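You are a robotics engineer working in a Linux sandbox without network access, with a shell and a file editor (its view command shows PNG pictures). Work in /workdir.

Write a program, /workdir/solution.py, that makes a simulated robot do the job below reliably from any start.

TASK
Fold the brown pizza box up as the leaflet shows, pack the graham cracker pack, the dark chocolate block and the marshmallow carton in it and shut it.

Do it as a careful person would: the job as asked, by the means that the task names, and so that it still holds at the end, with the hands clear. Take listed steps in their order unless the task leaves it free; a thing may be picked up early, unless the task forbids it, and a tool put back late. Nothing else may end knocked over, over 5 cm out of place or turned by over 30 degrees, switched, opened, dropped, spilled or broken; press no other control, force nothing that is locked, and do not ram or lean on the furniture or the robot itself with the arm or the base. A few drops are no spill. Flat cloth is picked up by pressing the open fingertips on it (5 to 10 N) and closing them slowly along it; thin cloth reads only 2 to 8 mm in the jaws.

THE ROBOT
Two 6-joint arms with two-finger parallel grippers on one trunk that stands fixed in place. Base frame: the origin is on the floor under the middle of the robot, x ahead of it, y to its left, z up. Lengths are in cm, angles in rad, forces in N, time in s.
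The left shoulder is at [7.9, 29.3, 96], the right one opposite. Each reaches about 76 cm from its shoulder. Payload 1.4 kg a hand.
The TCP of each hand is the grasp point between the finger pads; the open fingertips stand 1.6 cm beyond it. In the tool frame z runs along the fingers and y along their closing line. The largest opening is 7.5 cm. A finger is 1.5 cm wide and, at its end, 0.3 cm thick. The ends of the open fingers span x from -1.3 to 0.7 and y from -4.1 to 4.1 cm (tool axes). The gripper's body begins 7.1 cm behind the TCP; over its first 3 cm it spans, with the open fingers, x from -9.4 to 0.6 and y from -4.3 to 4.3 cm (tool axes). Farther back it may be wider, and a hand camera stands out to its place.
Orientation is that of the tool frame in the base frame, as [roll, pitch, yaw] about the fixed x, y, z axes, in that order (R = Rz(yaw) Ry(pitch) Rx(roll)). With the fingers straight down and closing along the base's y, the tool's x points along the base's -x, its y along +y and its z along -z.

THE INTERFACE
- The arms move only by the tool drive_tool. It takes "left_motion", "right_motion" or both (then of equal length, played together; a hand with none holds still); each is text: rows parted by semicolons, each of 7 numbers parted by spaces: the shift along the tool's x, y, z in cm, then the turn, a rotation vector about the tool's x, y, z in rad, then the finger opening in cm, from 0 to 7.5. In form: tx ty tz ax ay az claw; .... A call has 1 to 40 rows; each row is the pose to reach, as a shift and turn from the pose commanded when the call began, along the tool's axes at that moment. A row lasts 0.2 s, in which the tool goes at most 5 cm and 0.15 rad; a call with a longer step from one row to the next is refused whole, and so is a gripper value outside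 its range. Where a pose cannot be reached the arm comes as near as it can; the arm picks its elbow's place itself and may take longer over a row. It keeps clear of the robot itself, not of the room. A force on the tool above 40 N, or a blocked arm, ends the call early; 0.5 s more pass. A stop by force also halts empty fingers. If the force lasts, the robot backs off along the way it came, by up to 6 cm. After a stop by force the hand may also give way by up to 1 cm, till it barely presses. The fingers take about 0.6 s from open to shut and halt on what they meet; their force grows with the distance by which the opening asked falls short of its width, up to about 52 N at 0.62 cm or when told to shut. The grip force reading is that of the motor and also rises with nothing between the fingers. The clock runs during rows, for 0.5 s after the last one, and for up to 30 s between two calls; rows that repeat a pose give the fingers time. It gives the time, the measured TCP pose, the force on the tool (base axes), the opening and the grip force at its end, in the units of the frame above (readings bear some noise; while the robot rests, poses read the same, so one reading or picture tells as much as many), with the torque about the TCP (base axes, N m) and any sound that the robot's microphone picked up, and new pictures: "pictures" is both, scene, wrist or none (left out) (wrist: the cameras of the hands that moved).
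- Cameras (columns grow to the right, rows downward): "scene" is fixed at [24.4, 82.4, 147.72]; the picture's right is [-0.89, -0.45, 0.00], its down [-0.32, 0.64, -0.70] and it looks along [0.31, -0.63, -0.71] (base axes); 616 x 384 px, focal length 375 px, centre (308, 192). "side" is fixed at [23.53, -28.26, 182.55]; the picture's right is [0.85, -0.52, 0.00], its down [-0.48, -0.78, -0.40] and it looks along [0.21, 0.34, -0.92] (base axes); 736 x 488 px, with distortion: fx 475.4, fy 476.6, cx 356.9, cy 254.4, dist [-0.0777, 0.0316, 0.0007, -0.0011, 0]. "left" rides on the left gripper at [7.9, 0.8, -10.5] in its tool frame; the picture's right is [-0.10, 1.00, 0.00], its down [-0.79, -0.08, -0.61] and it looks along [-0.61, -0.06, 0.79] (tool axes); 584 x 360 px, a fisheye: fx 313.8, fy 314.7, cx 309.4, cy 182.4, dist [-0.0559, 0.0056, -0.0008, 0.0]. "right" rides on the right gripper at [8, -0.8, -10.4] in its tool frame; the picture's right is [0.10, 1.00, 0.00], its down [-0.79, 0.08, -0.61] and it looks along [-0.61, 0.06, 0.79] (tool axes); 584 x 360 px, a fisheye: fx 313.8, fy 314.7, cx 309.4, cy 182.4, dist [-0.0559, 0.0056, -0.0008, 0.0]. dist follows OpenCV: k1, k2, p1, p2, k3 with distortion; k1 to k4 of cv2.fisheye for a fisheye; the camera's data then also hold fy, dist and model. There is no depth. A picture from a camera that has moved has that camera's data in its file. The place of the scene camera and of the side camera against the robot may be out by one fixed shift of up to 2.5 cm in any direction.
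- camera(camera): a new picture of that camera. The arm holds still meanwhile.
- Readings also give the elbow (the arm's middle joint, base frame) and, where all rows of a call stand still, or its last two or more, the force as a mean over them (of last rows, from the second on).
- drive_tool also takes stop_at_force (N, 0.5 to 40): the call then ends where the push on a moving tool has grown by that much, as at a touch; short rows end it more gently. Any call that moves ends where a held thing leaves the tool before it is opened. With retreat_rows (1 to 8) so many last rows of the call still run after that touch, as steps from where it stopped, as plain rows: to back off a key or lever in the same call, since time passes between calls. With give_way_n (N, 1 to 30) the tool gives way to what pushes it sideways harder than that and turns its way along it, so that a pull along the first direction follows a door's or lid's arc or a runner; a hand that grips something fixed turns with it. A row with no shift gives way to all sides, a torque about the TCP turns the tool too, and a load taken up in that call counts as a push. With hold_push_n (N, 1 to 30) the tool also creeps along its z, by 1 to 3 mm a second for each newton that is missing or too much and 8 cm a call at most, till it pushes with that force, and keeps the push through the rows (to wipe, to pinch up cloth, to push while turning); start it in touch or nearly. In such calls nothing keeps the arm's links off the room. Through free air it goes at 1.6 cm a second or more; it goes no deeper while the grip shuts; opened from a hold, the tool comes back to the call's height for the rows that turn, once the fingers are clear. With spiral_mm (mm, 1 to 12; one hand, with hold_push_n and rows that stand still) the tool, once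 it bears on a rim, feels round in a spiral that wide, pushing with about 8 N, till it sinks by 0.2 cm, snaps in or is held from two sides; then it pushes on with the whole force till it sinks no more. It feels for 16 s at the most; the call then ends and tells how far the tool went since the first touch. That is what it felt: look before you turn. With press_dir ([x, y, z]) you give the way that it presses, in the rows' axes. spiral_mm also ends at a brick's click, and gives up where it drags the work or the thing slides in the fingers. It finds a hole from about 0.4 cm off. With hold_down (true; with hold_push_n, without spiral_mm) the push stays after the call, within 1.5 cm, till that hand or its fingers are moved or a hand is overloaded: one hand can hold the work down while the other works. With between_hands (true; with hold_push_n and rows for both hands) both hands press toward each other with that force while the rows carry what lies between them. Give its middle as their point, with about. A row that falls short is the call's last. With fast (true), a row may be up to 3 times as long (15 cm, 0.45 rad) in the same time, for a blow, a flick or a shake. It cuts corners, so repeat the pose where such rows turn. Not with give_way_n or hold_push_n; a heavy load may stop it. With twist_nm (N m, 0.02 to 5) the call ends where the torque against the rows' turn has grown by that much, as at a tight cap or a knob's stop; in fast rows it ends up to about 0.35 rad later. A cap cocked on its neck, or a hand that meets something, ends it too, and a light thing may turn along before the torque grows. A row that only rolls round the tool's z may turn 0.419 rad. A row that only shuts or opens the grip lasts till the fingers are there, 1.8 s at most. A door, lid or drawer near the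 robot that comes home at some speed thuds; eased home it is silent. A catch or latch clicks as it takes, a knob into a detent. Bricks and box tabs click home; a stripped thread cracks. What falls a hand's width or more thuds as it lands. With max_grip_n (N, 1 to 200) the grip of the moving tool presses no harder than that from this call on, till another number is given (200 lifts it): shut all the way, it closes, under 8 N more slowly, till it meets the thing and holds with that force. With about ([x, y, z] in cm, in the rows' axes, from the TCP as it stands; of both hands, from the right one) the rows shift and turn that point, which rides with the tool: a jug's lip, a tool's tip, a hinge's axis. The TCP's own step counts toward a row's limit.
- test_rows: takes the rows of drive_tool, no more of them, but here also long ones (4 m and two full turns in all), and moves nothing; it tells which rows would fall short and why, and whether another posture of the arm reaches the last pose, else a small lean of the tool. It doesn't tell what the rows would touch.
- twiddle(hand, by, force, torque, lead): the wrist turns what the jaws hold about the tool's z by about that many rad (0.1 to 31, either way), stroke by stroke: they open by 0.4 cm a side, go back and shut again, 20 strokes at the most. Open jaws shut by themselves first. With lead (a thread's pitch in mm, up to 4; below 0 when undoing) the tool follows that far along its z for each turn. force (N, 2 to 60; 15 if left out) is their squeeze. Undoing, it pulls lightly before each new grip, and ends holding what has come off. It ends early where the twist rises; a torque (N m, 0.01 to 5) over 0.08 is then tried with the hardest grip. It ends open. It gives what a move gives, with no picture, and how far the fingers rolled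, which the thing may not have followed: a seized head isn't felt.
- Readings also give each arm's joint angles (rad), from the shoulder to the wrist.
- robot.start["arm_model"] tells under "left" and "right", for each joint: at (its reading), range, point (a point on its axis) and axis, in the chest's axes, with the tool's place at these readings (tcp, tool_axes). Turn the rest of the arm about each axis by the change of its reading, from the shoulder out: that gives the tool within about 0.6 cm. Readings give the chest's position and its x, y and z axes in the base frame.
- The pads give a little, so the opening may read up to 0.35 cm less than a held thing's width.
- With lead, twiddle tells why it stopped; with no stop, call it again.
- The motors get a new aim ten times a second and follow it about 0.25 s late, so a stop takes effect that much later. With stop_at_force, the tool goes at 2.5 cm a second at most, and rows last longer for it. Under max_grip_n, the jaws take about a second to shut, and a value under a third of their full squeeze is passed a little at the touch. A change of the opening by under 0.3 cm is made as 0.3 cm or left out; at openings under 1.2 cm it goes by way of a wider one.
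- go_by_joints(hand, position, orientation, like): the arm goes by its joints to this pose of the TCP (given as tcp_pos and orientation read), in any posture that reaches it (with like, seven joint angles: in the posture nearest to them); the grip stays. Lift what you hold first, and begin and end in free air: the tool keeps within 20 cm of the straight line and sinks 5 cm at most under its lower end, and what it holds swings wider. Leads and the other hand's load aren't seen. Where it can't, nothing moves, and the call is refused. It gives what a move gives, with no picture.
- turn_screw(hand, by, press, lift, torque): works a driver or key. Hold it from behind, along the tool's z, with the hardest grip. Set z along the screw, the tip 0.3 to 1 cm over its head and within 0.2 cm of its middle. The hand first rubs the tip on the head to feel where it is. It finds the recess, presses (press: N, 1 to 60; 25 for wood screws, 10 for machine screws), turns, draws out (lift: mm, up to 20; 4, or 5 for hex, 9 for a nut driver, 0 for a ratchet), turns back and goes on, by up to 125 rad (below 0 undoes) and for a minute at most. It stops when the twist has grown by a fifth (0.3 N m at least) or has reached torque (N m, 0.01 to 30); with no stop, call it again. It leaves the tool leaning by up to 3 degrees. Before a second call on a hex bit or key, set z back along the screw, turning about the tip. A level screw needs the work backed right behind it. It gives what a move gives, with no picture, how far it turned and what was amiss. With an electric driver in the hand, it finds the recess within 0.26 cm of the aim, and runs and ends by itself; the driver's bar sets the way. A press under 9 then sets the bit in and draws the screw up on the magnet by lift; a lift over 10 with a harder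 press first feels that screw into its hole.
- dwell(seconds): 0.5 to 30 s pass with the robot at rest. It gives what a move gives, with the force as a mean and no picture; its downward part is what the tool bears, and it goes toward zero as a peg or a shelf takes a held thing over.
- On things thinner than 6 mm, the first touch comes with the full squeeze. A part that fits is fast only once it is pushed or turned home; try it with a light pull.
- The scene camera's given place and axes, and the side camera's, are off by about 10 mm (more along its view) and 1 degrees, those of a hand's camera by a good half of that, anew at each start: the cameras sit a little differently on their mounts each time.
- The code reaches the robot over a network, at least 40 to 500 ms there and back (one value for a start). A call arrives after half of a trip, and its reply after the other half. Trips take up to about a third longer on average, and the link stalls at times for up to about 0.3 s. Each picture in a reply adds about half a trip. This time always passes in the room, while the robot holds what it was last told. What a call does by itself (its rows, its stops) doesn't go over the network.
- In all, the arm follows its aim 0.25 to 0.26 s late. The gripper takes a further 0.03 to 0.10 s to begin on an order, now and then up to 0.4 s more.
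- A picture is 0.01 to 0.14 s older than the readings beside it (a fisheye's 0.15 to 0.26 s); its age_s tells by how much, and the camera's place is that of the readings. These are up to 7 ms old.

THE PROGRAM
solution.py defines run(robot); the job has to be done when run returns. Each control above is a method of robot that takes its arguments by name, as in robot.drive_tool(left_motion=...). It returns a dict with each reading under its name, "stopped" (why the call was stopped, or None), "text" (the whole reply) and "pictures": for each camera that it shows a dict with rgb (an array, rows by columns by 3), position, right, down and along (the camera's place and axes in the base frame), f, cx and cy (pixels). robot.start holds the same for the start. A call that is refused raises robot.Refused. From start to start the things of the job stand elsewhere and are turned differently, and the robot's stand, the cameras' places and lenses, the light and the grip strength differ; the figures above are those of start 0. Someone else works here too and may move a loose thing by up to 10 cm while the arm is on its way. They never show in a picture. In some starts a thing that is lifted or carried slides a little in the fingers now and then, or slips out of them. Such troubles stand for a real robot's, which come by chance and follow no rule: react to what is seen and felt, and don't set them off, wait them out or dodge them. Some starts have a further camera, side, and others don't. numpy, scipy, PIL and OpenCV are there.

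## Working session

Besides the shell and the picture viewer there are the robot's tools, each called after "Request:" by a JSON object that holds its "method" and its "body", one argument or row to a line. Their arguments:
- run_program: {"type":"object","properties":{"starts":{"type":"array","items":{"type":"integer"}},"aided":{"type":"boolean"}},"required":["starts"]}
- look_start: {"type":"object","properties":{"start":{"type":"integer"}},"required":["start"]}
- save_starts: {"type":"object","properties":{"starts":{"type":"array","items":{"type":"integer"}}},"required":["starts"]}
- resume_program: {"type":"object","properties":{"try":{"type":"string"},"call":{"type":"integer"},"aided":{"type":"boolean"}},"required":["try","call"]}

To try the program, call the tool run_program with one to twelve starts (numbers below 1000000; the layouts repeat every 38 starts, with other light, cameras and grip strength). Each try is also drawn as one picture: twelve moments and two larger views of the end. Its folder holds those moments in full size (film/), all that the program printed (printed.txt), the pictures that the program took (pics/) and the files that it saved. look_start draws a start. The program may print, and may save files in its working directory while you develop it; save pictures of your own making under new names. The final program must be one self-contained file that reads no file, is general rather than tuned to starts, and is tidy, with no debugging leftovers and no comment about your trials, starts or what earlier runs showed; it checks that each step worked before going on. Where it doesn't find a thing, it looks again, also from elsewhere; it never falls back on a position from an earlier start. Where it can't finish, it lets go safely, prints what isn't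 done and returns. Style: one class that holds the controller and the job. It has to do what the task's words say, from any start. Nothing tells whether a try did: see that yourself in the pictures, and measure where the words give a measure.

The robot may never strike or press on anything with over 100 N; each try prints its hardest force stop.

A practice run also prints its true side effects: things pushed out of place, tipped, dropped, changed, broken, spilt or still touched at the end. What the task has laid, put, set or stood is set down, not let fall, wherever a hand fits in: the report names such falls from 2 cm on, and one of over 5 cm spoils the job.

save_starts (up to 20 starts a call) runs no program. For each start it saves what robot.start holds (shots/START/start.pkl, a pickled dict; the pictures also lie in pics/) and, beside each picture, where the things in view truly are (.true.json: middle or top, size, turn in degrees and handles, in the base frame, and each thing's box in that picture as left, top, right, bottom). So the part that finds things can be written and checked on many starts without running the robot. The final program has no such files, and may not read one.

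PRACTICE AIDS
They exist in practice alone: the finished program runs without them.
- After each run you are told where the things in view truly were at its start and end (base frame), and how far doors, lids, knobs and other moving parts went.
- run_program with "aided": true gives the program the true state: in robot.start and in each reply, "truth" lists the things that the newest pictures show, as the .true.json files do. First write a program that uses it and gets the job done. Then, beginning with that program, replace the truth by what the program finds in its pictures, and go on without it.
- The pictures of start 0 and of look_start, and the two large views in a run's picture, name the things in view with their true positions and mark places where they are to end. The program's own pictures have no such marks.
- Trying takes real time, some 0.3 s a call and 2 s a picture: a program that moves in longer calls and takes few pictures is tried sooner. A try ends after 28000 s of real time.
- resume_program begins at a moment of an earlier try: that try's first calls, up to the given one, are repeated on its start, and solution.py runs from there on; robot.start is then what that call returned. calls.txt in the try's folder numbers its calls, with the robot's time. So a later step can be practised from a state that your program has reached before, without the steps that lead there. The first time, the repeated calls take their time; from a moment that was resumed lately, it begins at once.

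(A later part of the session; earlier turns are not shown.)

```bash
cd /workdir; ls; wc -l src/*; cat src/a_head.py src/c_rig.py
```

```text
dev
pics
runs
shots
solution.py
src
src_old
start0
view
   316 src/a_head.py
   106 src/b_view.py
   347 src/c_rig.py
   366 src/d_see.py
   205 src/e_fold.py
    46 src/f_ears.py
   111 src/g_front.py
   107 src/h_lid.py
   123 src/i_pack.py
    84 src/j_shut.py
   221 src/k_job.py
  2032 total
"""Folds a pizza box from its flat blank, packs three snacks in it and shuts it.

Lengths are in cm, forces in N, creases in degrees. The box's frame has its origin on the table under the
middle of the base, y toward the lid, x toward the far side and z up.
"""
from contextlib import suppress
from itertools import combinations

import cv2
import numpy as np
from scipy.spatial import ConvexHull
from scipy.spatial.transform import Rotation

# ---------------------------------------------------------------- the robot

HANDS = ('left', 'right')
OTHER = {'left': 'right', 'right': 'left'}
SIGN = {'left': -1, 'right': 1}
CHEST = np.array([6., 0, 96])
UPPER, FORE, WRIST, FLANGE = 26.4, (24.5, 6.0), 7.4, (4.4, 0.0, 16.63)
LOW = np.array([-2.58, -1.54, 0.035, -1.536, 0.035, -2.06])
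HIGH = np.array([3.02, 2.06, 3.05, 1.536, 3.107, 2.06])
STIFF = np.array([80., 80, 80, 10, 10, 10])
FLEX = .1
MOST_LAG, MOST_TWIST = 11., .32
TOOL = np.array([[0., 0, 1], [0, 1, 0], [-1, 0, 0]])
TIP = np.array([-.05, 0, 1.6])
X, Y, Z = np.eye(3)
DOWN = np.diag([1., -1, -1])


def turn(axis, angle):
    """Rotation matrices about a coordinate axis."""
    c, s = np.cos(angle), np.sin(angle)
    i, j = (axis + 1) % 3, (axis + 2) % 3
    R = np.zeros(np.shape(angle) + (3, 3))
    R[..., axis, axis] = 1
    R[..., i, i], R[..., j, j], R[..., j, i], R[..., i, j] = c, c, s, -s
    return R


def rotation(vector):
    vector = np.array(vector, float)
    return Rotation.from_rotvec(vector.reshape(-1, 3)).as_matrix().reshape(vector.shape + (3,))


def rotvec(R):
    return Rotation.from_matrix(np.reshape(R, (-1, 3, 3))).as_rotvec().reshape(np.shape(R)[:-1])


def apply(R, v):
    return (R @ np.asarray(v, float)[..., None])[..., 0]


def length(v):
    return np.linalg.norm(v, axis=-1)


def unit(v):
    return v / (length(v)[..., None] + 1e-12)


def grid(*values):
    """All combinations of the values, one flat array for each."""
    return [a.ravel().astype(float) for a in np.meshgrid(*values, indexing='ij')]


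def leaning(lean, toward, camera):
    """Axes of a hand that points down, its camera at one bearing, and is then leaned toward another."""
    lean, toward, camera = np.radians(np.broadcast_arrays(lean, toward, camera))
    return turn(2, toward) @ turn(1, lean) @ turn(2, camera - toward) @ DOWN


def chain(hand, q):
    """TCP, tool axes, and each joint's origin and axis."""
    s = SIGN[hand]
    R0 = turn(2, s * q[..., 0])
    R1 = R0 @ turn(1, q[..., 1])
    R2 = R1 @ turn(1, q[..., 2] - np.pi / 2)
    R3 = R2 @ turn(1, q[..., 3])
    R = R3 @ turn(2, s * (np.pi / 2 - q[..., 4])) @ turn(0, s * q[..., 5]) @ TOOL
    shoulder = CHEST - 30 * s * Y + 2 * R0[..., 0]
    elbow = shoulder + UPPER * R1[..., 2]
    wrist = elbow + FORE[0] * R2[..., 0] + FORE[1] * R2[..., 2]
    flange = wrist + WRIST * R3[..., 0]
    origins = np.stack([shoulder - 2 * R0[..., 0], shoulder, elbow, wrist, flange, flange], -2)
    axes = np.stack([s * R0[..., 2], R0[..., 1], R0[..., 1], R0[..., 1], -s * R3[..., 2], s * R[..., 2]], -2)
    return flange + apply(R, FLANGE), R, origins, axes


def inverse(hand, p, R):
    """Joint angles of a pose; beyond the reach, the elbow's angle falls far below its range."""
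    s = SIGN[hand]
    w = p - apply(R, FLANGE) - CHEST + 30 * s * Y
    swing = np.arctan2(w[..., 1], w[..., 0])
    M = turn(2, -swing) @ R @ TOOL.T
    pitch = np.arctan2(-M[..., 2, 0], M[..., 0, 0])
    yaw = np.arcsin(np.clip(M[..., 1, 0], -1, 1))
    roll = np.arctan2(-M[..., 1, 2], M[..., 1, 1])
    out = np.hypot(w[..., 0], w[..., 1]) - 2 - WRIST * np.cos(pitch)
    up = w[..., 2] + WRIST * np.sin(pitch)
    fore = np.hypot(*FORE)
    c = (out ** 2 + up ** 2 - UPPER ** 2 - fore ** 2) / (2 * UPPER * fore)
    bend = np.arccos(np.clip(c, -1, 1))
    shoulder = np.arctan2(out, up) - np.arctan2(fore * np.sin(bend), UPPER + fore * np.cos(bend))
    elbow = bend + np.arctan2(FORE[1], FORE[0])
    wrist = pitch - shoulder - elbow + np.pi / 2
    return np.stack([s * swing, shoulder, np.where(c < 1, elbow, -c), wrist, np.pi / 2 - s * yaw, s * roll], -1)


def slack(q):
    """How far the joints are from their ends; a nearly straight elbow counts as an end."""
    return np.minimum(np.minimum(q - LOW, HIGH - q).min(-1), .5 * (q[..., 2] - .45))


def finger_section(depth):
    """Least x, greatest x and thickness of a finger, so far behind its tip."""
    return -.8 - .78 * depth, .7 + 0 * depth, np.minimum(.3 + .23 * depth, 1.4)


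def finger_balls():
    balls = []
    for depth, count in ((.3, 2), (1.2, 3), (2.4, 3), (3.8, 3), (5.4, 4), (7.2, 4)):
        low, high, thick = finger_section(depth)
        r = thick / 2 + .1
        balls += [(x, side * thick / 2, 1.6 - depth, r) for x in np.linspace(low + r, high - r, count) for side in (-1, 1)]
    return np.array(balls)


FINGERS = finger_balls()
PALM = np.array([(x, y, -9, 2.1) for x in (-7.4, -4.4, -1.4) for y in (-2.4, 2.4)] + [(-8.6, y, -6.4, 1.2) for y in (-4.6, 4.6)]
                + [(-4.4, 0, -13, 3.3), (3.5, 0, -12, 1.3), (8.7, 0, -12, 2.2)])
# balls round the links: how many joints lie before the link, the place in its frame, the radius
LINKS = np.array([(2, 0, 0, 13.2, 4.6), (2, 0, 0, 19.8, 4.6), (2, 0, -.5, 26.4, 5.2)] + [(3, x, 0, z, 4.1) for x, z in ((6, 4), (12, 6), (19, 5.6), (25, 6))]
                 + [(4, 1.8, 0, 1, 4.5), (4, 5, 0, 7.3, 3.3), (4, 8.5, 0, 7.3, 3.4), (4, 7.4, 0, 2.5, 3.2), (4, 7.4, 0, -1, 3.4)])
RADII = np.r_[FINGERS[:, 3], PALM[:, 3], LINKS[:, 4]]
IS_FINGER = np.arange(len(RADII)) < len(FINGERS)
IS_ROOT = np.flatnonzero(FINGERS[:, 2] < -3)
LANDMARKS = [0, len(FINGERS) + len(PALM) - 1, len(RADII) - 1]
# the costs of a plan
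EASY, COLLIDING, HOPELESS = 6, 20, 40


def arm_balls(hand, q, gap):
    """Middles of the balls, with RADII, that wrap the fingers, the hand and the arm."""
    p, R, origins, _ = chain(hand, q)
    joint = LINKS[:, 0].astype(int) - 1
    pitches = (np.cumsum(q[..., 1:4], -1) - [0, np.pi / 2, np.pi / 2])[..., joint - 1]
    links = origins[..., joint, :] + apply(turn(1, pitches), LINKS[:, 1:4]) @ turn(2, -SIGN[hand] * q[..., 0])
    spread = np.r_[np.sign(FINGERS[:, 1]), np.zeros(len(PALM))][:, None] * Y / 2
    local = np.r_[FINGERS, PALM][:, :3] + np.asarray(gap, float)[..., None, None] * spread
    return np.concatenate([p[..., None, :] + local @ np.swapaxes(R, -1, -2), links], -2)


def distance_to_block(points, block):
    middle, R, half = block
    d = np.abs((points - middle) @ R) - half
    return length(np.maximum(d, 0)) + np.minimum(d.max(-1), 0)


def clear_of_trunk(balls):
    """Free space between the robot's body and a hand and forearm, less what they should keep."""
    blocks = ((0, 0, 82), (16.5, 45, 5.5)), ((-6, 0, 100), (8, 13, 60)), ((6, 30, 92), (8, 7, 7)), ((6, -30, 92), (8, 7, 7))
    outer = np.r_[:len(RADII) - len(LINKS), -7:0]
    return np.min([(distance_to_block(balls[..., outer, :], (middle, np.eye(3), half)) - RADII[outer]).min(-1) for middle, half in blocks], 0) - .3


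# ---------------------------------------------------------------- the blank

CARD = .3


def mirrored(outline, x=1, y=1):
    return (np.array(outline) * [x, y])[::x * y]


def rectangle(half_width, start, end):
    return np.array([(-half_width, start), (half_width, start), (half_width, end), (-half_width, end)])


SIDE = [(8.65, -8.82), (14.15, -8.82), (14.15, 8.82), (8.65, 8.82)]
EAR = [(8.95, 8.82), (14.0, 8.82), (14.0, 12.9), (13.1, 14.7), (8.95, 14.7)]
WING = [(8.17, 15.3), (9.3, 15.75), (10.9, 17.1), (12.2, 18.9), (12.95, 20.6), (12.95, 29.7), (8.17, 31.4)]
# name: parent, the way from its crease to its free edge, the crease's place along that way, outline; all lying flat
PANELS = {
    'base': (None, Y, 0, rectangle(8.65, -9.15, 9.15)),
    'near side': ('base', -X, 8.65, mirrored(SIDE, x=-1)),
    'far side': ('base', X, 8.65, mirrored(SIDE)),
    'near front ear': ('near side', -Y, 8.82, mirrored(EAR, -1, -1)),
    'far front ear': ('far side', -Y, 8.82, mirrored(EAR, y=-1)),
    'near back ear': ('near side', Y, 8.82, mirrored(EAR, x=-1)),
    'far back ear': ('far side', Y, 8.82, mirrored(EAR)),
    'front wall': ('base', -Y, 9.15, rectangle(8.75, -14.66, -9.15)),
    'wall top': ('front wall', -Y, 14.66, rectangle(8.3, -15.34, -14.66)),
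    'inner wall': ('wall top', -Y, 15.34, rectangle(8.25, -20.8, -15.34)),
    'back wall': ('base', Y, 9.16, rectangle(8.75, 9.16, 14.67)),
    'lid': ('back wall', Y, 14.67, rectangle(8.3, 14.67, 32)),
    'near wing': ('lid', -X, 8.17, mirrored(WING, x=-1)),
    'far wing': ('lid', X, 8.17, mirrored(WING)),
    'lid flap': ('lid', Y, 32, np.array([(-7.7, 32), (7.7, 32), (6.6, 36.8), (-6.6, 36.8)]))}


def panel_frames(folds):
    """For each panel, R and t that take a point of its middle plane, as it lay flat, to the box's frame."""
    frames = {}
    for name, (parent, out, crease, _) in PANELS.items():
        if parent is None:
            frames[name] = np.eye(3), CARD / 2 * Z
            continue
        R = turn(int(out[0] != 0), (out[1] - out[0]) * np.radians(folds[name]))
        Rp, tp = frames[parent]
        frames[name] = Rp @ R, tp + Rp @ (crease * (out - R @ out))
    return frames


def width_of(name):
    _, out, crease, outline = PANELS[name]
    return (outline @ out[:2]).max() - crease


def hinge_of(name, place=0.):
    """A point on a flap's crease in the flat blank, so far from the middle of its free edge."""
    _, out, crease, outline = PANELS[name]
    along = np.cross(Z, out)
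    edge = outline[outline @ out[:2] > crease + width_of(name) - .01]
    return crease * out + np.multiply.outer(edge.mean(0) @ along[:2] + place, along) + CARD / 2 * Z


def pinching(name, states, point, bearing, finger):
    """Fingertip places and axes, for each state (second axis), of hands (first axis) that pinch a panel.

    The fingertips are at a point of the flat blank and come from a bearing in its plane.
    """
    R, t = map(np.array, zip(*(panel_frames(folds)[name] for folds in states)))
    flat = turn(2, np.radians(bearing)) @ turn(1, np.pi / 2) @ turn(2, finger * np.pi / 2) @ DOWN
    return apply(R, np.asarray(point, float)[..., None, :]) + t, R @ flat[..., None, :, :]


def outside(outline, points):
    """How far points lie outside a convex outline; below zero within it."""
    along = np.roll(outline, -1, 0) - outline
    normals = unit(np.c_[along[:, 1], -along[:, 0]])
    return (points[..., :2] @ normals.T - (outline * normals).sum(1)).max(-1)


def finger_rims(gap, finger, depth):
    """Points on the long edges of both fingers, or of the one on that side, from the middle of the tip."""
    low, high, thick = finger_section(depth)
    return np.concatenate([np.c_[x, side * (gap / 2 + y), 1.6 - depth] for x in (low, high) for y in (0 * thick, thick)
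                           for side in ((finger,) if finger else (-1, 1))]) - TIP - finger * gap / 2 * Y


def just_touching(name, folds, tip, R, gap, away, finger=0):
    """Shifts fingertips along `away` to where the fingers (both, or the one on that side) just touch a panel."""
    rims = finger_rims(gap, finger, np.arange(0, 6, .12))
    Rp, tp = panel_frames(folds)[name]
    shifts = np.arange(4, -2, -.05)
    points = (tip + rims @ R.T + shifts[:, None, None] * away - tp) @ Rp
    hit = ((np.abs(points[..., 2]) < CARD / 2 + .03) & (outside(PANELS[name][3], points) < 0)).any(1)
    return tip + away * (shifts[hit.argmax()] if hit.any() else 0)


LID = 'back wall', 'lid', 'lid flap'
FRONT = 'front wall', 'wall top', 'inner wall'
LID_OVER = 97, 23, -30
LIFT_GAP, EAR_GAP, HOOK_GAP = 5., 4., 1.6
# how much farther fingertips go than the thing that they drag
SLIP = 1.2
# how far from its edge the inner finger stands while a flap is squeezed, how far the hand then rolls, and the places along the flap
SQUEEZES = {'near side': (6.7, 28, (0, -4, 4)), 'far side': (6.7, 28, (0, -4, 4)), 'inner wall': (5.6, 34, (-2, 2)), 'lid flap': (6, 30, (0, -3, 3))}
# where the blank is held down while a side is lifted, while it is creased and while the front is folded, each with a cost
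LIFT_HOLDS = {'near side': [(3, 0, 0), (6, 0, .3), (4, 3, .5), (4, -3, .5)], 'far side': [(-1, 0, 0), (-3, 0, .2), (-2, -4, .5), (-2, 4, .5)]}
CREASE_HOLDS = [(0, -13, 0), (0, 13, 0), (0, 18, .2), (0, -18, .2)]
FRONT_HOLDS = [(0, 3, 0), (-3, 3, .1), (3, 3, .1), (0, 5, .5)]


def pad(gap, finger):
    """The middle of the inner edge of one fingertip, in the tool's frame."""
    return TIP + (np.asarray(finger) * gap / 2)[..., None] * Y


def straddling(out, skew, roll, pitch, finger):
    """Axes of a hand with one finger on the side `out`: turned about the vertical, leaned outward, then toward its camera."""
    bearing = np.arctan2(out[1], out[0]) + np.radians(skew) + finger * np.pi / 2
    return turn(2, bearing) @ turn(0, finger * np.radians(roll)) @ turn(1, np.radians(pitch)) @ DOWN


def lowest(R, gap=0, finger=0):
    """How far the lowest corner of the shut fingertips, or of one finger, lies under their middle."""
    return -(finger_rims(gap, finger, np.zeros(1)) @ R[2]).min()


def poor_catch(R, out):
    """A cost for a finger's pad that would ride over a flat edge, or hang over it, rather than catch it."""
    rims = np.array([(x, 0, -depth) for depth in (0, 4.) for x in finger_section(depth)[:2]]) @ np.swapaxes(R, -1, -2)
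    lead, height = -(rims @ out), rims[..., 2]
    low = height[:, :2].argmin(1)
    rows = np.arange(len(R))
    lead, height = lead - lead[rows, low][:, None], height - height[rows, low][:, None]
    blunt = np.where(height[rows, 1 - low] > .08, lead[rows, 1 - low] - .3 * height[rows, 1 - low], 0)
    overhang = (lead[:, 2:] / np.maximum(height[:, 2:], .1)).max(1)
    return (10 * np.maximum(blunt, 0)) ** 2 + (np.maximum(overhang, 0) / .2) ** 2


def overhang(R, way):
    """How far a finger's long edges lean that way, for each cm of height."""
    edges = np.array([(0, 0, -1), (-.78, 0, -1)]) @ np.swapaxes(R, -1, -2)
    return (edges @ way / np.maximum(edges[..., 2], .1)).max(-1)


# places of the box at which both hands work well, and the place for snacks that lie in their way
STATION, PACKING_STATION, STORE = (41, 8, 0), (43, 7, .1), (43, -31, 0)
# in the order of packing: half sizes; the middle's y in the box as it passes the rim, as it lands and at the end
SNACKS = {'dark chocolate block': (np.array([5.5, 1.9, .85]), (-3.7, -3.9, -3.9)),
          'marshmallow carton': (np.array([6, 1.9, 1.3]), (1.6, 1.6, -.7)),
          'graham cracker pack': (np.array([6.25, 2.7, 1.1]), (4.6, 5.5, 4.8))}

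class BoxJob:
    """Moves the arms, keeps track of the box and the things round it, and does the job."""

    def __init__(self, robot):
< truncated lines 344-425 >
...he readings with which a point of the hand is at these places of the box's frame."""
        (Rm, tm), (origin, Rb) = self.mounting(hand), self.box_frame()
        p = ((tips - apply(R, at)) @ Rb.T + origin - tm) @ Rm
        return inverse(hand, p, Rm.T @ Rb @ R) - self.value(hand)[:6]

    def yielding(self, hand, q, force, at=TIP):
        """How far the soft joints give way while a point of the hand pushes with a force."""
        p, R, origins, axes = chain(hand, q)
        levers = np.cross(axes, (p + apply(R, at))[..., None, :] - origins) / 100
        return apply(levers, apply(self.box_frame()[1], force)) * (1 + FLEX) / STIFF

    @staticmethod
    def bearable(hand, q, lead):
        """The share of a lead of the command over the joints that does not count as a blocked arm."""
        (p, R), (aim, axes) = chain(hand, q)[:2], chain(hand, q + lead)[:2]
        return 1 / np.maximum(1, np.maximum(length(aim - p) / MOST_LAG, length(axes - R).max(-1) / MOST_TWIST))

    def leading(self, hand, q, lead):
        return q + lead * self.bearable(hand, q, lead)[..., None]

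    # ------------------------------------------------------------ planning

    def balls(self, hand, q, gap):
        Rm, tm = self.mounting(hand)
        return (arm_balls(hand, q + self.value(hand)[:6], gap) @ Rm.T + tm).astype(np.float32)

    def panel_blocks(self, folds, above=.6):
        origin, Rb = self.box_frame()
        blocks = {}
        for name, (R, t) in panel_frames(folds).items():
            low, high = PANELS[name][3].min(0), PANELS[name][3].max(0)
            middle = R @ np.r_[(low + high) / 2, 0] + t
            if middle[2] > above:
                blocks[name] = origin + Rb @ middle, Rb @ R, np.r_[high - low, CARD] / 2
        return blocks

    def room(self, balls, folds=None, touching=()):
        """Free space around an arm, less what it should keep; the fingers may touch the table and what is named."""
        above = balls[..., 2] - RADII - self.table - .5
        least = np.minimum(above[..., ~IS_FINGER].min(-1), 2 * above[..., IS_ROOT].min(-1))
        least = np.minimum(least, clear_of_trunk(balls))
        for name, block in {**self.things, **self.panel_blocks(folds or self.folds)}.items():
            free = distance_to_block(balls, block) - RADII - np.where(IS_FINGER, -.5, .5)
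            least = np.minimum(least, (free[..., ~IS_FINGER] if name in touching else free).min(-1))
        return least

    @staticmethod
    def apart(a, b):
        """Free space between the balls of two arms, less what they should keep."""
        squares = (a * a).sum(-1)[..., :, None] + (b * b).sum(-1)[..., None, :] - 2 * a @ np.swapaxes(b, -1, -2)
        keep = np.float32(RADII + np.repeat([.4, 1, 2.4], [len(FINGERS), len(PALM), len(LINKS)]))
        return (np.sqrt(np.maximum(squares, 0)) - (keep[:, None] + keep)).min((-1, -2))

    def postures(self, hand, tips, R, gap, cost=0., states=(None,), touching=(), force=(0, 0, 0), at=TIP, best=250, stepwise=False):
        """Ranks unlike ways to hold the hand (first axis) on a path (second axis); gives their numbers, costs and balls.

        The hand keeps clear of the box in all the states, or stepwise in the one for each place of the path.
        """
        q = self.joints_for(hand, np.asarray(tips, float), R if R.ndim == 4 else R[:, None], at)
        lead = self.yielding(hand, q, force, at)
        share = self.bearable(hand, q, lead)
        aim = q + lead * share[..., None]
        margin = np.minimum(slack(q), slack(aim)).min(1)
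        cost = cost + sum(2.5 * (length(q[:, 0] - old) < .3) for which, old in self.tried if which == hand)
        cost = cost + 25 * (1 - share.min(1)) ** 2 + 4 * np.maximum(0, 1 - margin / .2) ** 2 + np.where(margin < .03, np.inf, 0)
        kept = np.argsort(cost)[:1200]
        kept = kept[cost[kept] < HOPELESS]
        if not len(kept):
            return kept, cost[kept], np.zeros((0, q.shape[1], len(RADII), 3))
        balls = self.balls(hand, q[kept], gap)
        free = np.min([self.room(balls[:, k:k + 1] if stepwise else balls, folds, touching).min(1) for k, folds in enumerate(states)], 0)
        if np.any(force):
            free = np.minimum(free, clear_of_trunk(arm_balls(hand, aim[kept], gap)).min(1))
        cost = cost[kept] + self.tightness(free, 2)
        order = np.argsort(cost)
        kinds = (balls[order][:, [0, -1]][:, :, LANDMARKS] // 3).reshape(len(order), -1)
        order = order[np.sort(np.unique(kinds, axis=0, return_index=True)[1])][:best]
        return kept[order], cost[order], balls[order]

    @staticmethod
    def tightness(free, ample):
        return 4 * np.maximum(0, 1 - free / ample) ** 2 + np.where(free < 0, COLLIDING, 0)

    def best_pair(self, first, second):
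        """The cheapest two postures in which each arm goes its path clear of the other, that stands at its path's end."""
        best, (numbers, costs, others) = (HOPELESS, None, None), second
        for number, cost, balls in zip(*first):
            totals, free = cost + costs, np.full(len(costs), 3.)
            for mine, theirs in [(k, -1) for k in range(len(balls))[::-1]] + [(-1, k) for k in range(others.shape[1] - 1)]:
                left = totals + self.tightness(free, 3) < best[0]
                free[left] = np.minimum(free[left], self.apart(balls[mine], others[left, theirs]))
            totals += self.tightness(free, 3)
            if totals.min(initial=np.inf) < best[0]:
                best = totals.min(), number, numbers[totals.argmin()]
        return best

    @staticmethod
    def cheapest(options):
        return min(options, key=lambda option: option[0], default=(np.inf,))

    def route(self, hand, goal, gap):
        """Joint angles that lead through free air to the goal, or None."""
        start, other = self.joints(hand), OTHER[hand]
        still = self.balls(other, self.joints(other), self.gap[other])

        def free(q):
            balls = self.balls(hand, q, gap)
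            return np.minimum(np.minimum(self.room(balls), self.apart(balls, still)), balls[..., 0, 2] - self.table - 1)

        def line(a, b):
            return np.linspace(a, b, 2 + int(np.abs(b - a).max() / .06))[1:]

        def passes(path):
            near = np.minimum(ends[0] + 4 * length(path - start), ends[1] + 4 * length(path - goal))
            return (free(path) > np.minimum(2, near) - .3).all()

        ends = free(np.array([start, goal]))
        if ends[1] < -.5:
            return None
        if passes(line(start, goal)):
            return line(start, goal)
        for spread in (.15, .3, .6):
            vias = start + self.chance.random((300, 1)) * (goal - start) + self.chance.normal(0, spread, (300, 6))
            vias = vias[(slack(vias) > .05) & (free(vias) > 3)]
            for via in vias[np.argsort(length(vias - start) + length(vias - goal))][:60]:
                path = np.r_[line(start, via), line(via, goal)]
                if passes(path):
                    return path
        return None

    # ------------------------------------------------------------ moving

    def take_bearing(self, hand):
        """Makes the pose that the arm is commanded to known, by commanding one."""
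        p, R = self.read_pose(hand)
        self.call('go_by_joints', hand=hand, position=[float(v) for v in p + .5 * Z], like=self.readings[hand + '_joint angles'],
                  orientation=self.readings[hand + '_orientation'])
        self.aim[hand] = p + .5 * Z, R

    def drive(self, hand, q, gaps, speed, **options):
        """Commands the poses of these joint angles, one after the other, at about `speed` cm a row."""
        (p0, R0), gap0, rows = self.aim.get(hand) or self.read_pose(hand), self.gap[hand] or self.readings[hand + '_finger_gap'], []
        for p, R, gap in zip(*chain(hand, q)[:2], np.broadcast_to(gaps, len(q))):
            swing = rotvec(R0.T @ R)
            count = int(max(length(p - p0) / speed, length(swing) / min(.14, speed / 15), min(4, abs(gap - gap0) / speed / 1.5))) + 1
            rows += [(p0 + t * (p - p0), R0 @ rotation(t * swing), gap and gap0 + t * (gap - gap0)) for t in np.arange(1, count + 1) / count]
            p0, R0, gap0 = p, R, gap
        for first in range(0, len(rows), 40):
            part = rows[first:first + 40]
            known = hand in self.aim
            p0, R0 = self.aim.pop(hand, None) or self.read_pose(hand)
            text = '; '.join(' '.join(f'{v:.4f}' for v in (*(p - p0) @ R0, *rotvec(R0.T @ R), gap)) for p, R, gap in part)
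            reply = self.call('drive_tool', **{hand + '_motion': text}, **options)
            self.gap[hand] = part[-1][2]
            if reply['stopped']:
                self.aim.clear()
            if reply['stopped'] or 'out of reach' in reply['text']:
                raise RuntimeError(f'the {hand} arm stopped: {reply["stopped"] or "out of reach"}')
            if known:
                self.aim[hand] = part[-1][:2]

    def move(self, hand, tips, R, gap, force=(0, 0, 0), at=TIP, speed=3., **options):
        """Takes a point of the hand through places of the box's frame, pushing there with a force."""
        q = self.joints_for(hand, np.atleast_2d(np.array(tips, float)), R, at)
        if slack(q).min() < -.05:
            raise RuntimeError(f'the {hand} arm cannot reach')
        self.drive(hand, np.clip(self.leading(hand, q, self.yielding(hand, q, force, at)), LOW, HIGH), gap, speed, **options)

    def pinch(self, hand, tips, R, gaps=0, force=(0, 0, 0), finger=0):
        """Shuts the fingers on card, by way of these openings of the finger on that side, and feels if it is there."""
        gaps = np.broadcast_to(gaps, len(tips))
        self.move(hand, tips, R, gaps * (gaps > 1), force, pad(gaps, finger), 1, max_grip_n=45)
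        if self.readings[hand + '_finger_gap'] < .08:
            raise RuntimeError(f'the {hand} fingers have missed the card')

    def shove(self, hand, tips, R, gap, at, forces, frames, limits, speed=.8):
        """Pushes through places one at a time, learning from each miss what more force it takes, in turning frames."""
        learnt = np.zeros(3)
        for tip, axes, force, frame, limit in zip(tips, np.broadcast_to(R, (len(tips), 3, 3)), forces, frames, np.array(limits)):
            for _ in range(3):
                learnt = np.clip(learnt, -limit, limit)
                self.move(hand, tip, axes, gap, force + frame @ learnt, at, speed)
                give = self.yielding(hand, self.joints(hand), np.eye(3), at)
                miss = tip - self.tip(hand, at)[0]
                learnt = learnt + .8 * np.linalg.solve(100 / (1 + FLEX) * (give * STIFF) @ give.T, miss) @ frame
                if miss @ frame[:, 2] < 1.2:
                    break
        return force + frame @ np.clip(learnt, -limit, limit)

    def travel(self, hand, goal, gap):
        """Goes through free air, empty-handed, to these joint angles; the other arm makes way if it has to."""
        if hand not in self.aim or length(self.aim[hand][0] - self.read_pose(hand)[0]) > 3:
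            self.take_bearing(hand)
        path = self.route(hand, goal, max(gap, self.gap[hand]))
        if path is None and OTHER[hand] not in self.busy:
            self.busy.add(hand)
            self.park(OTHER[hand])
            self.busy.discard(hand)
            path = self.route(hand, goal, max(gap, self.gap[hand]))
        if path is None:
            raise RuntimeError(f'no free way for the {hand} arm')
        self.drive(hand, np.r_[path[(len(path) - 1) % 2::2], [goal]], gap, 4.8, max_grip_n=200)

    def choose_parking(self):
        """For each arm, the resting posture that hides the least of the table from the fixed cameras."""
        swing, shoulder = grid((-.5, -.8, -1.1, -1.4), (-.1, -.45, -.8))
        q = np.c_[swing, shoulder, 1.7 - .5 * shoulder, np.tile([1.3, 1.57, -.45], (len(swing), 1))]
        spots = np.transpose(grid(range(24, 66, 4), range(-36, 52, 4), self.table))
        for hand in HANDS:
            balls = self.balls(hand, q, 7.5)
            cost = 9 * (self.room(balls) < 1) - .03 * (swing + shoulder)
            for camera in self.fixed:
                eye = self.cameras[camera]['pose'][0]
                cost += (length(np.cross(balls[:, :, None] - eye, unit(spots - eye))) < RADII[:, None]).any(1).mean(1)
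            self.parked[hand] = q[cost.argmin()]

    def park(self, *hands):
        for hand in hands:
            if length(self.joints(hand) - self.parked[hand]) > .2:
                self.travel(hand, self.parked[hand], self.gap[hand])

    def hover(self, hand, tip, R, gap, at=TIP, thing='box'):
        """Goes to a place over the work, and checks from there that it still lies where it did."""
        self.travel(hand, self.joints_for(hand, np.array(tip, float), R, at), gap)
        self.assume(thing, doubt=(.3, .3, .012) if thing == 'box' else (.8, .8, .1))
        if self.fit(self.picture(hand), thing) < 0 and not self.busy and length(self.value(thing) - self.doubted) > 2.5:
            self.doubted = self.value(thing)
            raise RuntimeError(f'the {thing} is not where it was')
        self.tried.append((hand, self.joints(hand)))

    def touch(self, hand, tip, R, gap, at=TIP):
        """Sets the fingertips down gently on a place."""
        self.move(hand, tip + Z, R, gap, at=at)
        self.move(hand, tip - .4 * Z, R, gap, at=at, speed=.6)

    def withdraw(self, hand, height=9):
        """Lifts a hand off the work, slantwise if the other arm is in the way."""
        (tip, R), other = self.tip(hand), OTHER[hand]
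        ways = np.c_[(*grid((0, -3, 3, -6, 6), (0, -3, 3, -6, 6)), np.full(25, max(height - tip[2], 2)))]
        q = self.joints_for(hand, tip + Z + np.multiply.outer([.3, .6, 1], ways - Z), R)
        balls = self.balls(hand, q, self.gap[hand])
        free = np.minimum(self.apart(balls, self.balls(other, self.joints(other), self.gap[other])), self.room(balls) + 1)
        way = ways[(np.minimum(np.minimum(free, 20 * slack(q)), 2).min(0) - .05 * length(ways)).argmax()]
        self.move(hand, [tip + .8 * Z, tip + way], R, self.gap[hand])
        self.busy.discard(hand)

    def release(self):
        """Sets down and lets go of whatever the hands hold, and lifts them clear."""
        self.call('dwell', seconds=.5)
        for hand in sorted(HANDS, key=lambda hand: hand in self.busy):
            (tip, R), width = self.tip(hand), self.readings[hand + '_finger_gap']
            if tip[2] > 26 or length(self.joints(hand) - self.parked[hand]) < .2:
                continue
            if not self.gap[hand] and width > 3:
                with suppress(RuntimeError):
                    self.move(hand, np.r_[tip[:2], .8], R, 0, speed=1, stop_at_force=10)
            with suppress(RuntimeError):
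                self.drive(hand, self.joints(hand)[None], min(7.5, width + 2.5), .5)
            with suppress(RuntimeError):
                self.withdraw(hand, tip[2] + 8)
        self.busy.clear()
```

```bash
cd /workdir; sed -n 1,112p src/c_rig.py; cat src/b_view.py | head -5
```

```text
class BoxJob:
    """Moves the arms, keeps track of the box and the things round it, and does the job."""

    def __init__(self, robot):
        self.robot = robot
        self.readings = dict(robot.start)
        self.chance = np.random.default_rng(0)
        self.state = np.zeros(sum(map(len, SLOTS.values())))
        self.spread = np.diag(np.concatenate([*UNKNOWNS.values()]) ** 2.)
        self.state[SLOTS['table']] = CHEST[2] - 22
        self.top = rectangle(80, 17, 110)[::-1, ::-1]
        self.cameras = {camera: self.develop(camera, picture) for camera, picture in robot.start['pictures'].items() if camera not in HANDS}
        self.fixed, self.mounts = list(self.cameras), {}
        for hand in HANDS:
            (p, R), (position, axes) = self.read_pose(hand), pose_of(robot.start['pictures'][hand])
            self.mounts[hand] = (position - p) @ R, R.T @ axes
        self.found, self.packed, self.finished, self.locked = set(), set(), set(), {}
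        self.parked, self.aim, self.busy, self.tried, self.doubted = {}, {}, set(), [], np.zeros(3)
        self.gap = {hand: min(7.5, self.readings[hand + '_finger_gap']) for hand in HANDS}

    # ------------------------------------------------------------ frames and readings

    @property
    def box(self):
        return self.value('box')

    @property
    def table(self):
        return self.value('table')[0]

    @property
    def folds(self):
        return {name: self.state[SLOTS[name][0]] for name in PANELS}

    @property
    def things(self):
        """Blocks round the leaflet and the snacks that have been found."""
        halves = {name: SNACKS[name][0] if name in SNACKS else LEAFLET_HALF for name in self.found}
        return {name: (np.r_[self.value(name)[:2], self.table + half[2] + CARD * (name in self.packed)], turn(2, self.value(name)[2]), half) for name, half in halves.items()}

    def call(self, control, **arguments):
        try:
            reply = getattr(self.robot, control)(**arguments)
        except self.robot.Refused as refusal:
            raise RuntimeError(f'{control} was refused: {refusal}')
        self.readings.update(reply)
        if self.folds['front wall'] > 25 and any(line.startswith('heard') and 'click' in line for line in reply['text'].splitlines()):
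            self.locked = {'front wall': 90, 'wall top': 84, 'inner wall': 96, 'near front ear': 90, 'far front ear': 90}
            for name, angle in self.locked.items():
                self.assume(name, angle)
        return reply

    def joints(self, hand):
        return np.delete(self.readings[hand + '_joint angles'], 2)

    def bent(self, hand, q):
        """The joints' readings, with what the gears give under the load behind the motors."""
        return q - FLEX * (inverse(hand, *self.aim[hand]) - q) if hand in self.aim else q

    def read_pose(self, hand):
        R = Rotation.from_euler('xyz', self.readings[hand + '_orientation']).as_matrix()
        return np.array(self.readings[hand + '_tcp_pos']), R

    def box_frame(self):
        return np.r_[self.box[:2], self.table], turn(2, self.box[2])

    def off_table(self, points):
        """A cost for pressing at points of the box's frame that lie near the table's edge; without end beyond it."""
        origin, Rb = self.box_frame()
        inside = -outside(self.top, origin + points @ Rb.T)
        return np.where(inside > 0, 3 * np.maximum(0, 2.5 - inside) ** 2, np.inf)

    def mounting(self, hand):
        """R and t from the frame in which an arm is read to the room."""
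        errors = self.value(hand)
        R = rotation(errors[9:12])
        return R, CHEST - R @ CHEST + errors[6:9]

    def tip(self, hand, at=TIP):
        """Where a point of the hand truly is, and the hand's axes, in the box's frame."""
        p, R = chain(hand, self.bent(hand, self.joints(hand)) + self.value(hand)[:6])[:2]
        (Rm, tm), (origin, Rb) = self.mounting(hand), self.box_frame()
        return (Rm @ (p + R @ at) + tm - origin) @ Rb, Rb.T @ Rm @ R

    def joints_for(self, hand, tips, R, at=TIP):
        """The readings with which a point of the hand is at these places of the box's frame."""
        (Rm, tm), (origin, Rb) = self.mounting(hand), self.box_frame()
        p = ((tips - apply(R, at)) @ Rb.T + origin - tm) @ Rm
        return inverse(hand, p, Rm.T @ Rb @ R) - self.value(hand)[:6]

    def yielding(self, hand, q, force, at=TIP):
        """How far the soft joints give way while a point of the hand pushes with a force."""
        p, R, origins, axes = chain(hand, q)
        levers = np.cross(axes, (p + apply(R, at))[..., None, :] - origins) / 100
        return apply(levers, apply(self.box_frame()[1], force)) * (1 + FLEX) / STIFF

    @staticmethod
    def bearable(hand, q, lead):
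        """The share of a lead of the command over the joints that does not count as a blocked arm."""
        (p, R), (aim, axes) = chain(hand, q)[:2], chain(hand, q + lead)[:2]
        return 1 / np.maximum(1, np.maximum(length(aim - p) / MOST_LAG, length(axes - R).max(-1) / MOST_TWIST))

    def leading(self, hand, q, lead):
        return q + lead * self.bearable(hand, q, lead)[..., None]

    # ------------------------------------------------------------ planning

    def balls(self, hand, q, gap):
        Rm, tm = self.mounting(hand)
        return (arm_balls(hand, q + self.value(hand)[:6], gap) @ Rm.T + tm).astype(np.float32)



# ---------------------------------------------------------------- pictures

LEAFLET_SLOPE, LEAFLET_HALF = 1.1, np.array([21, 9.7, 13.3])
```

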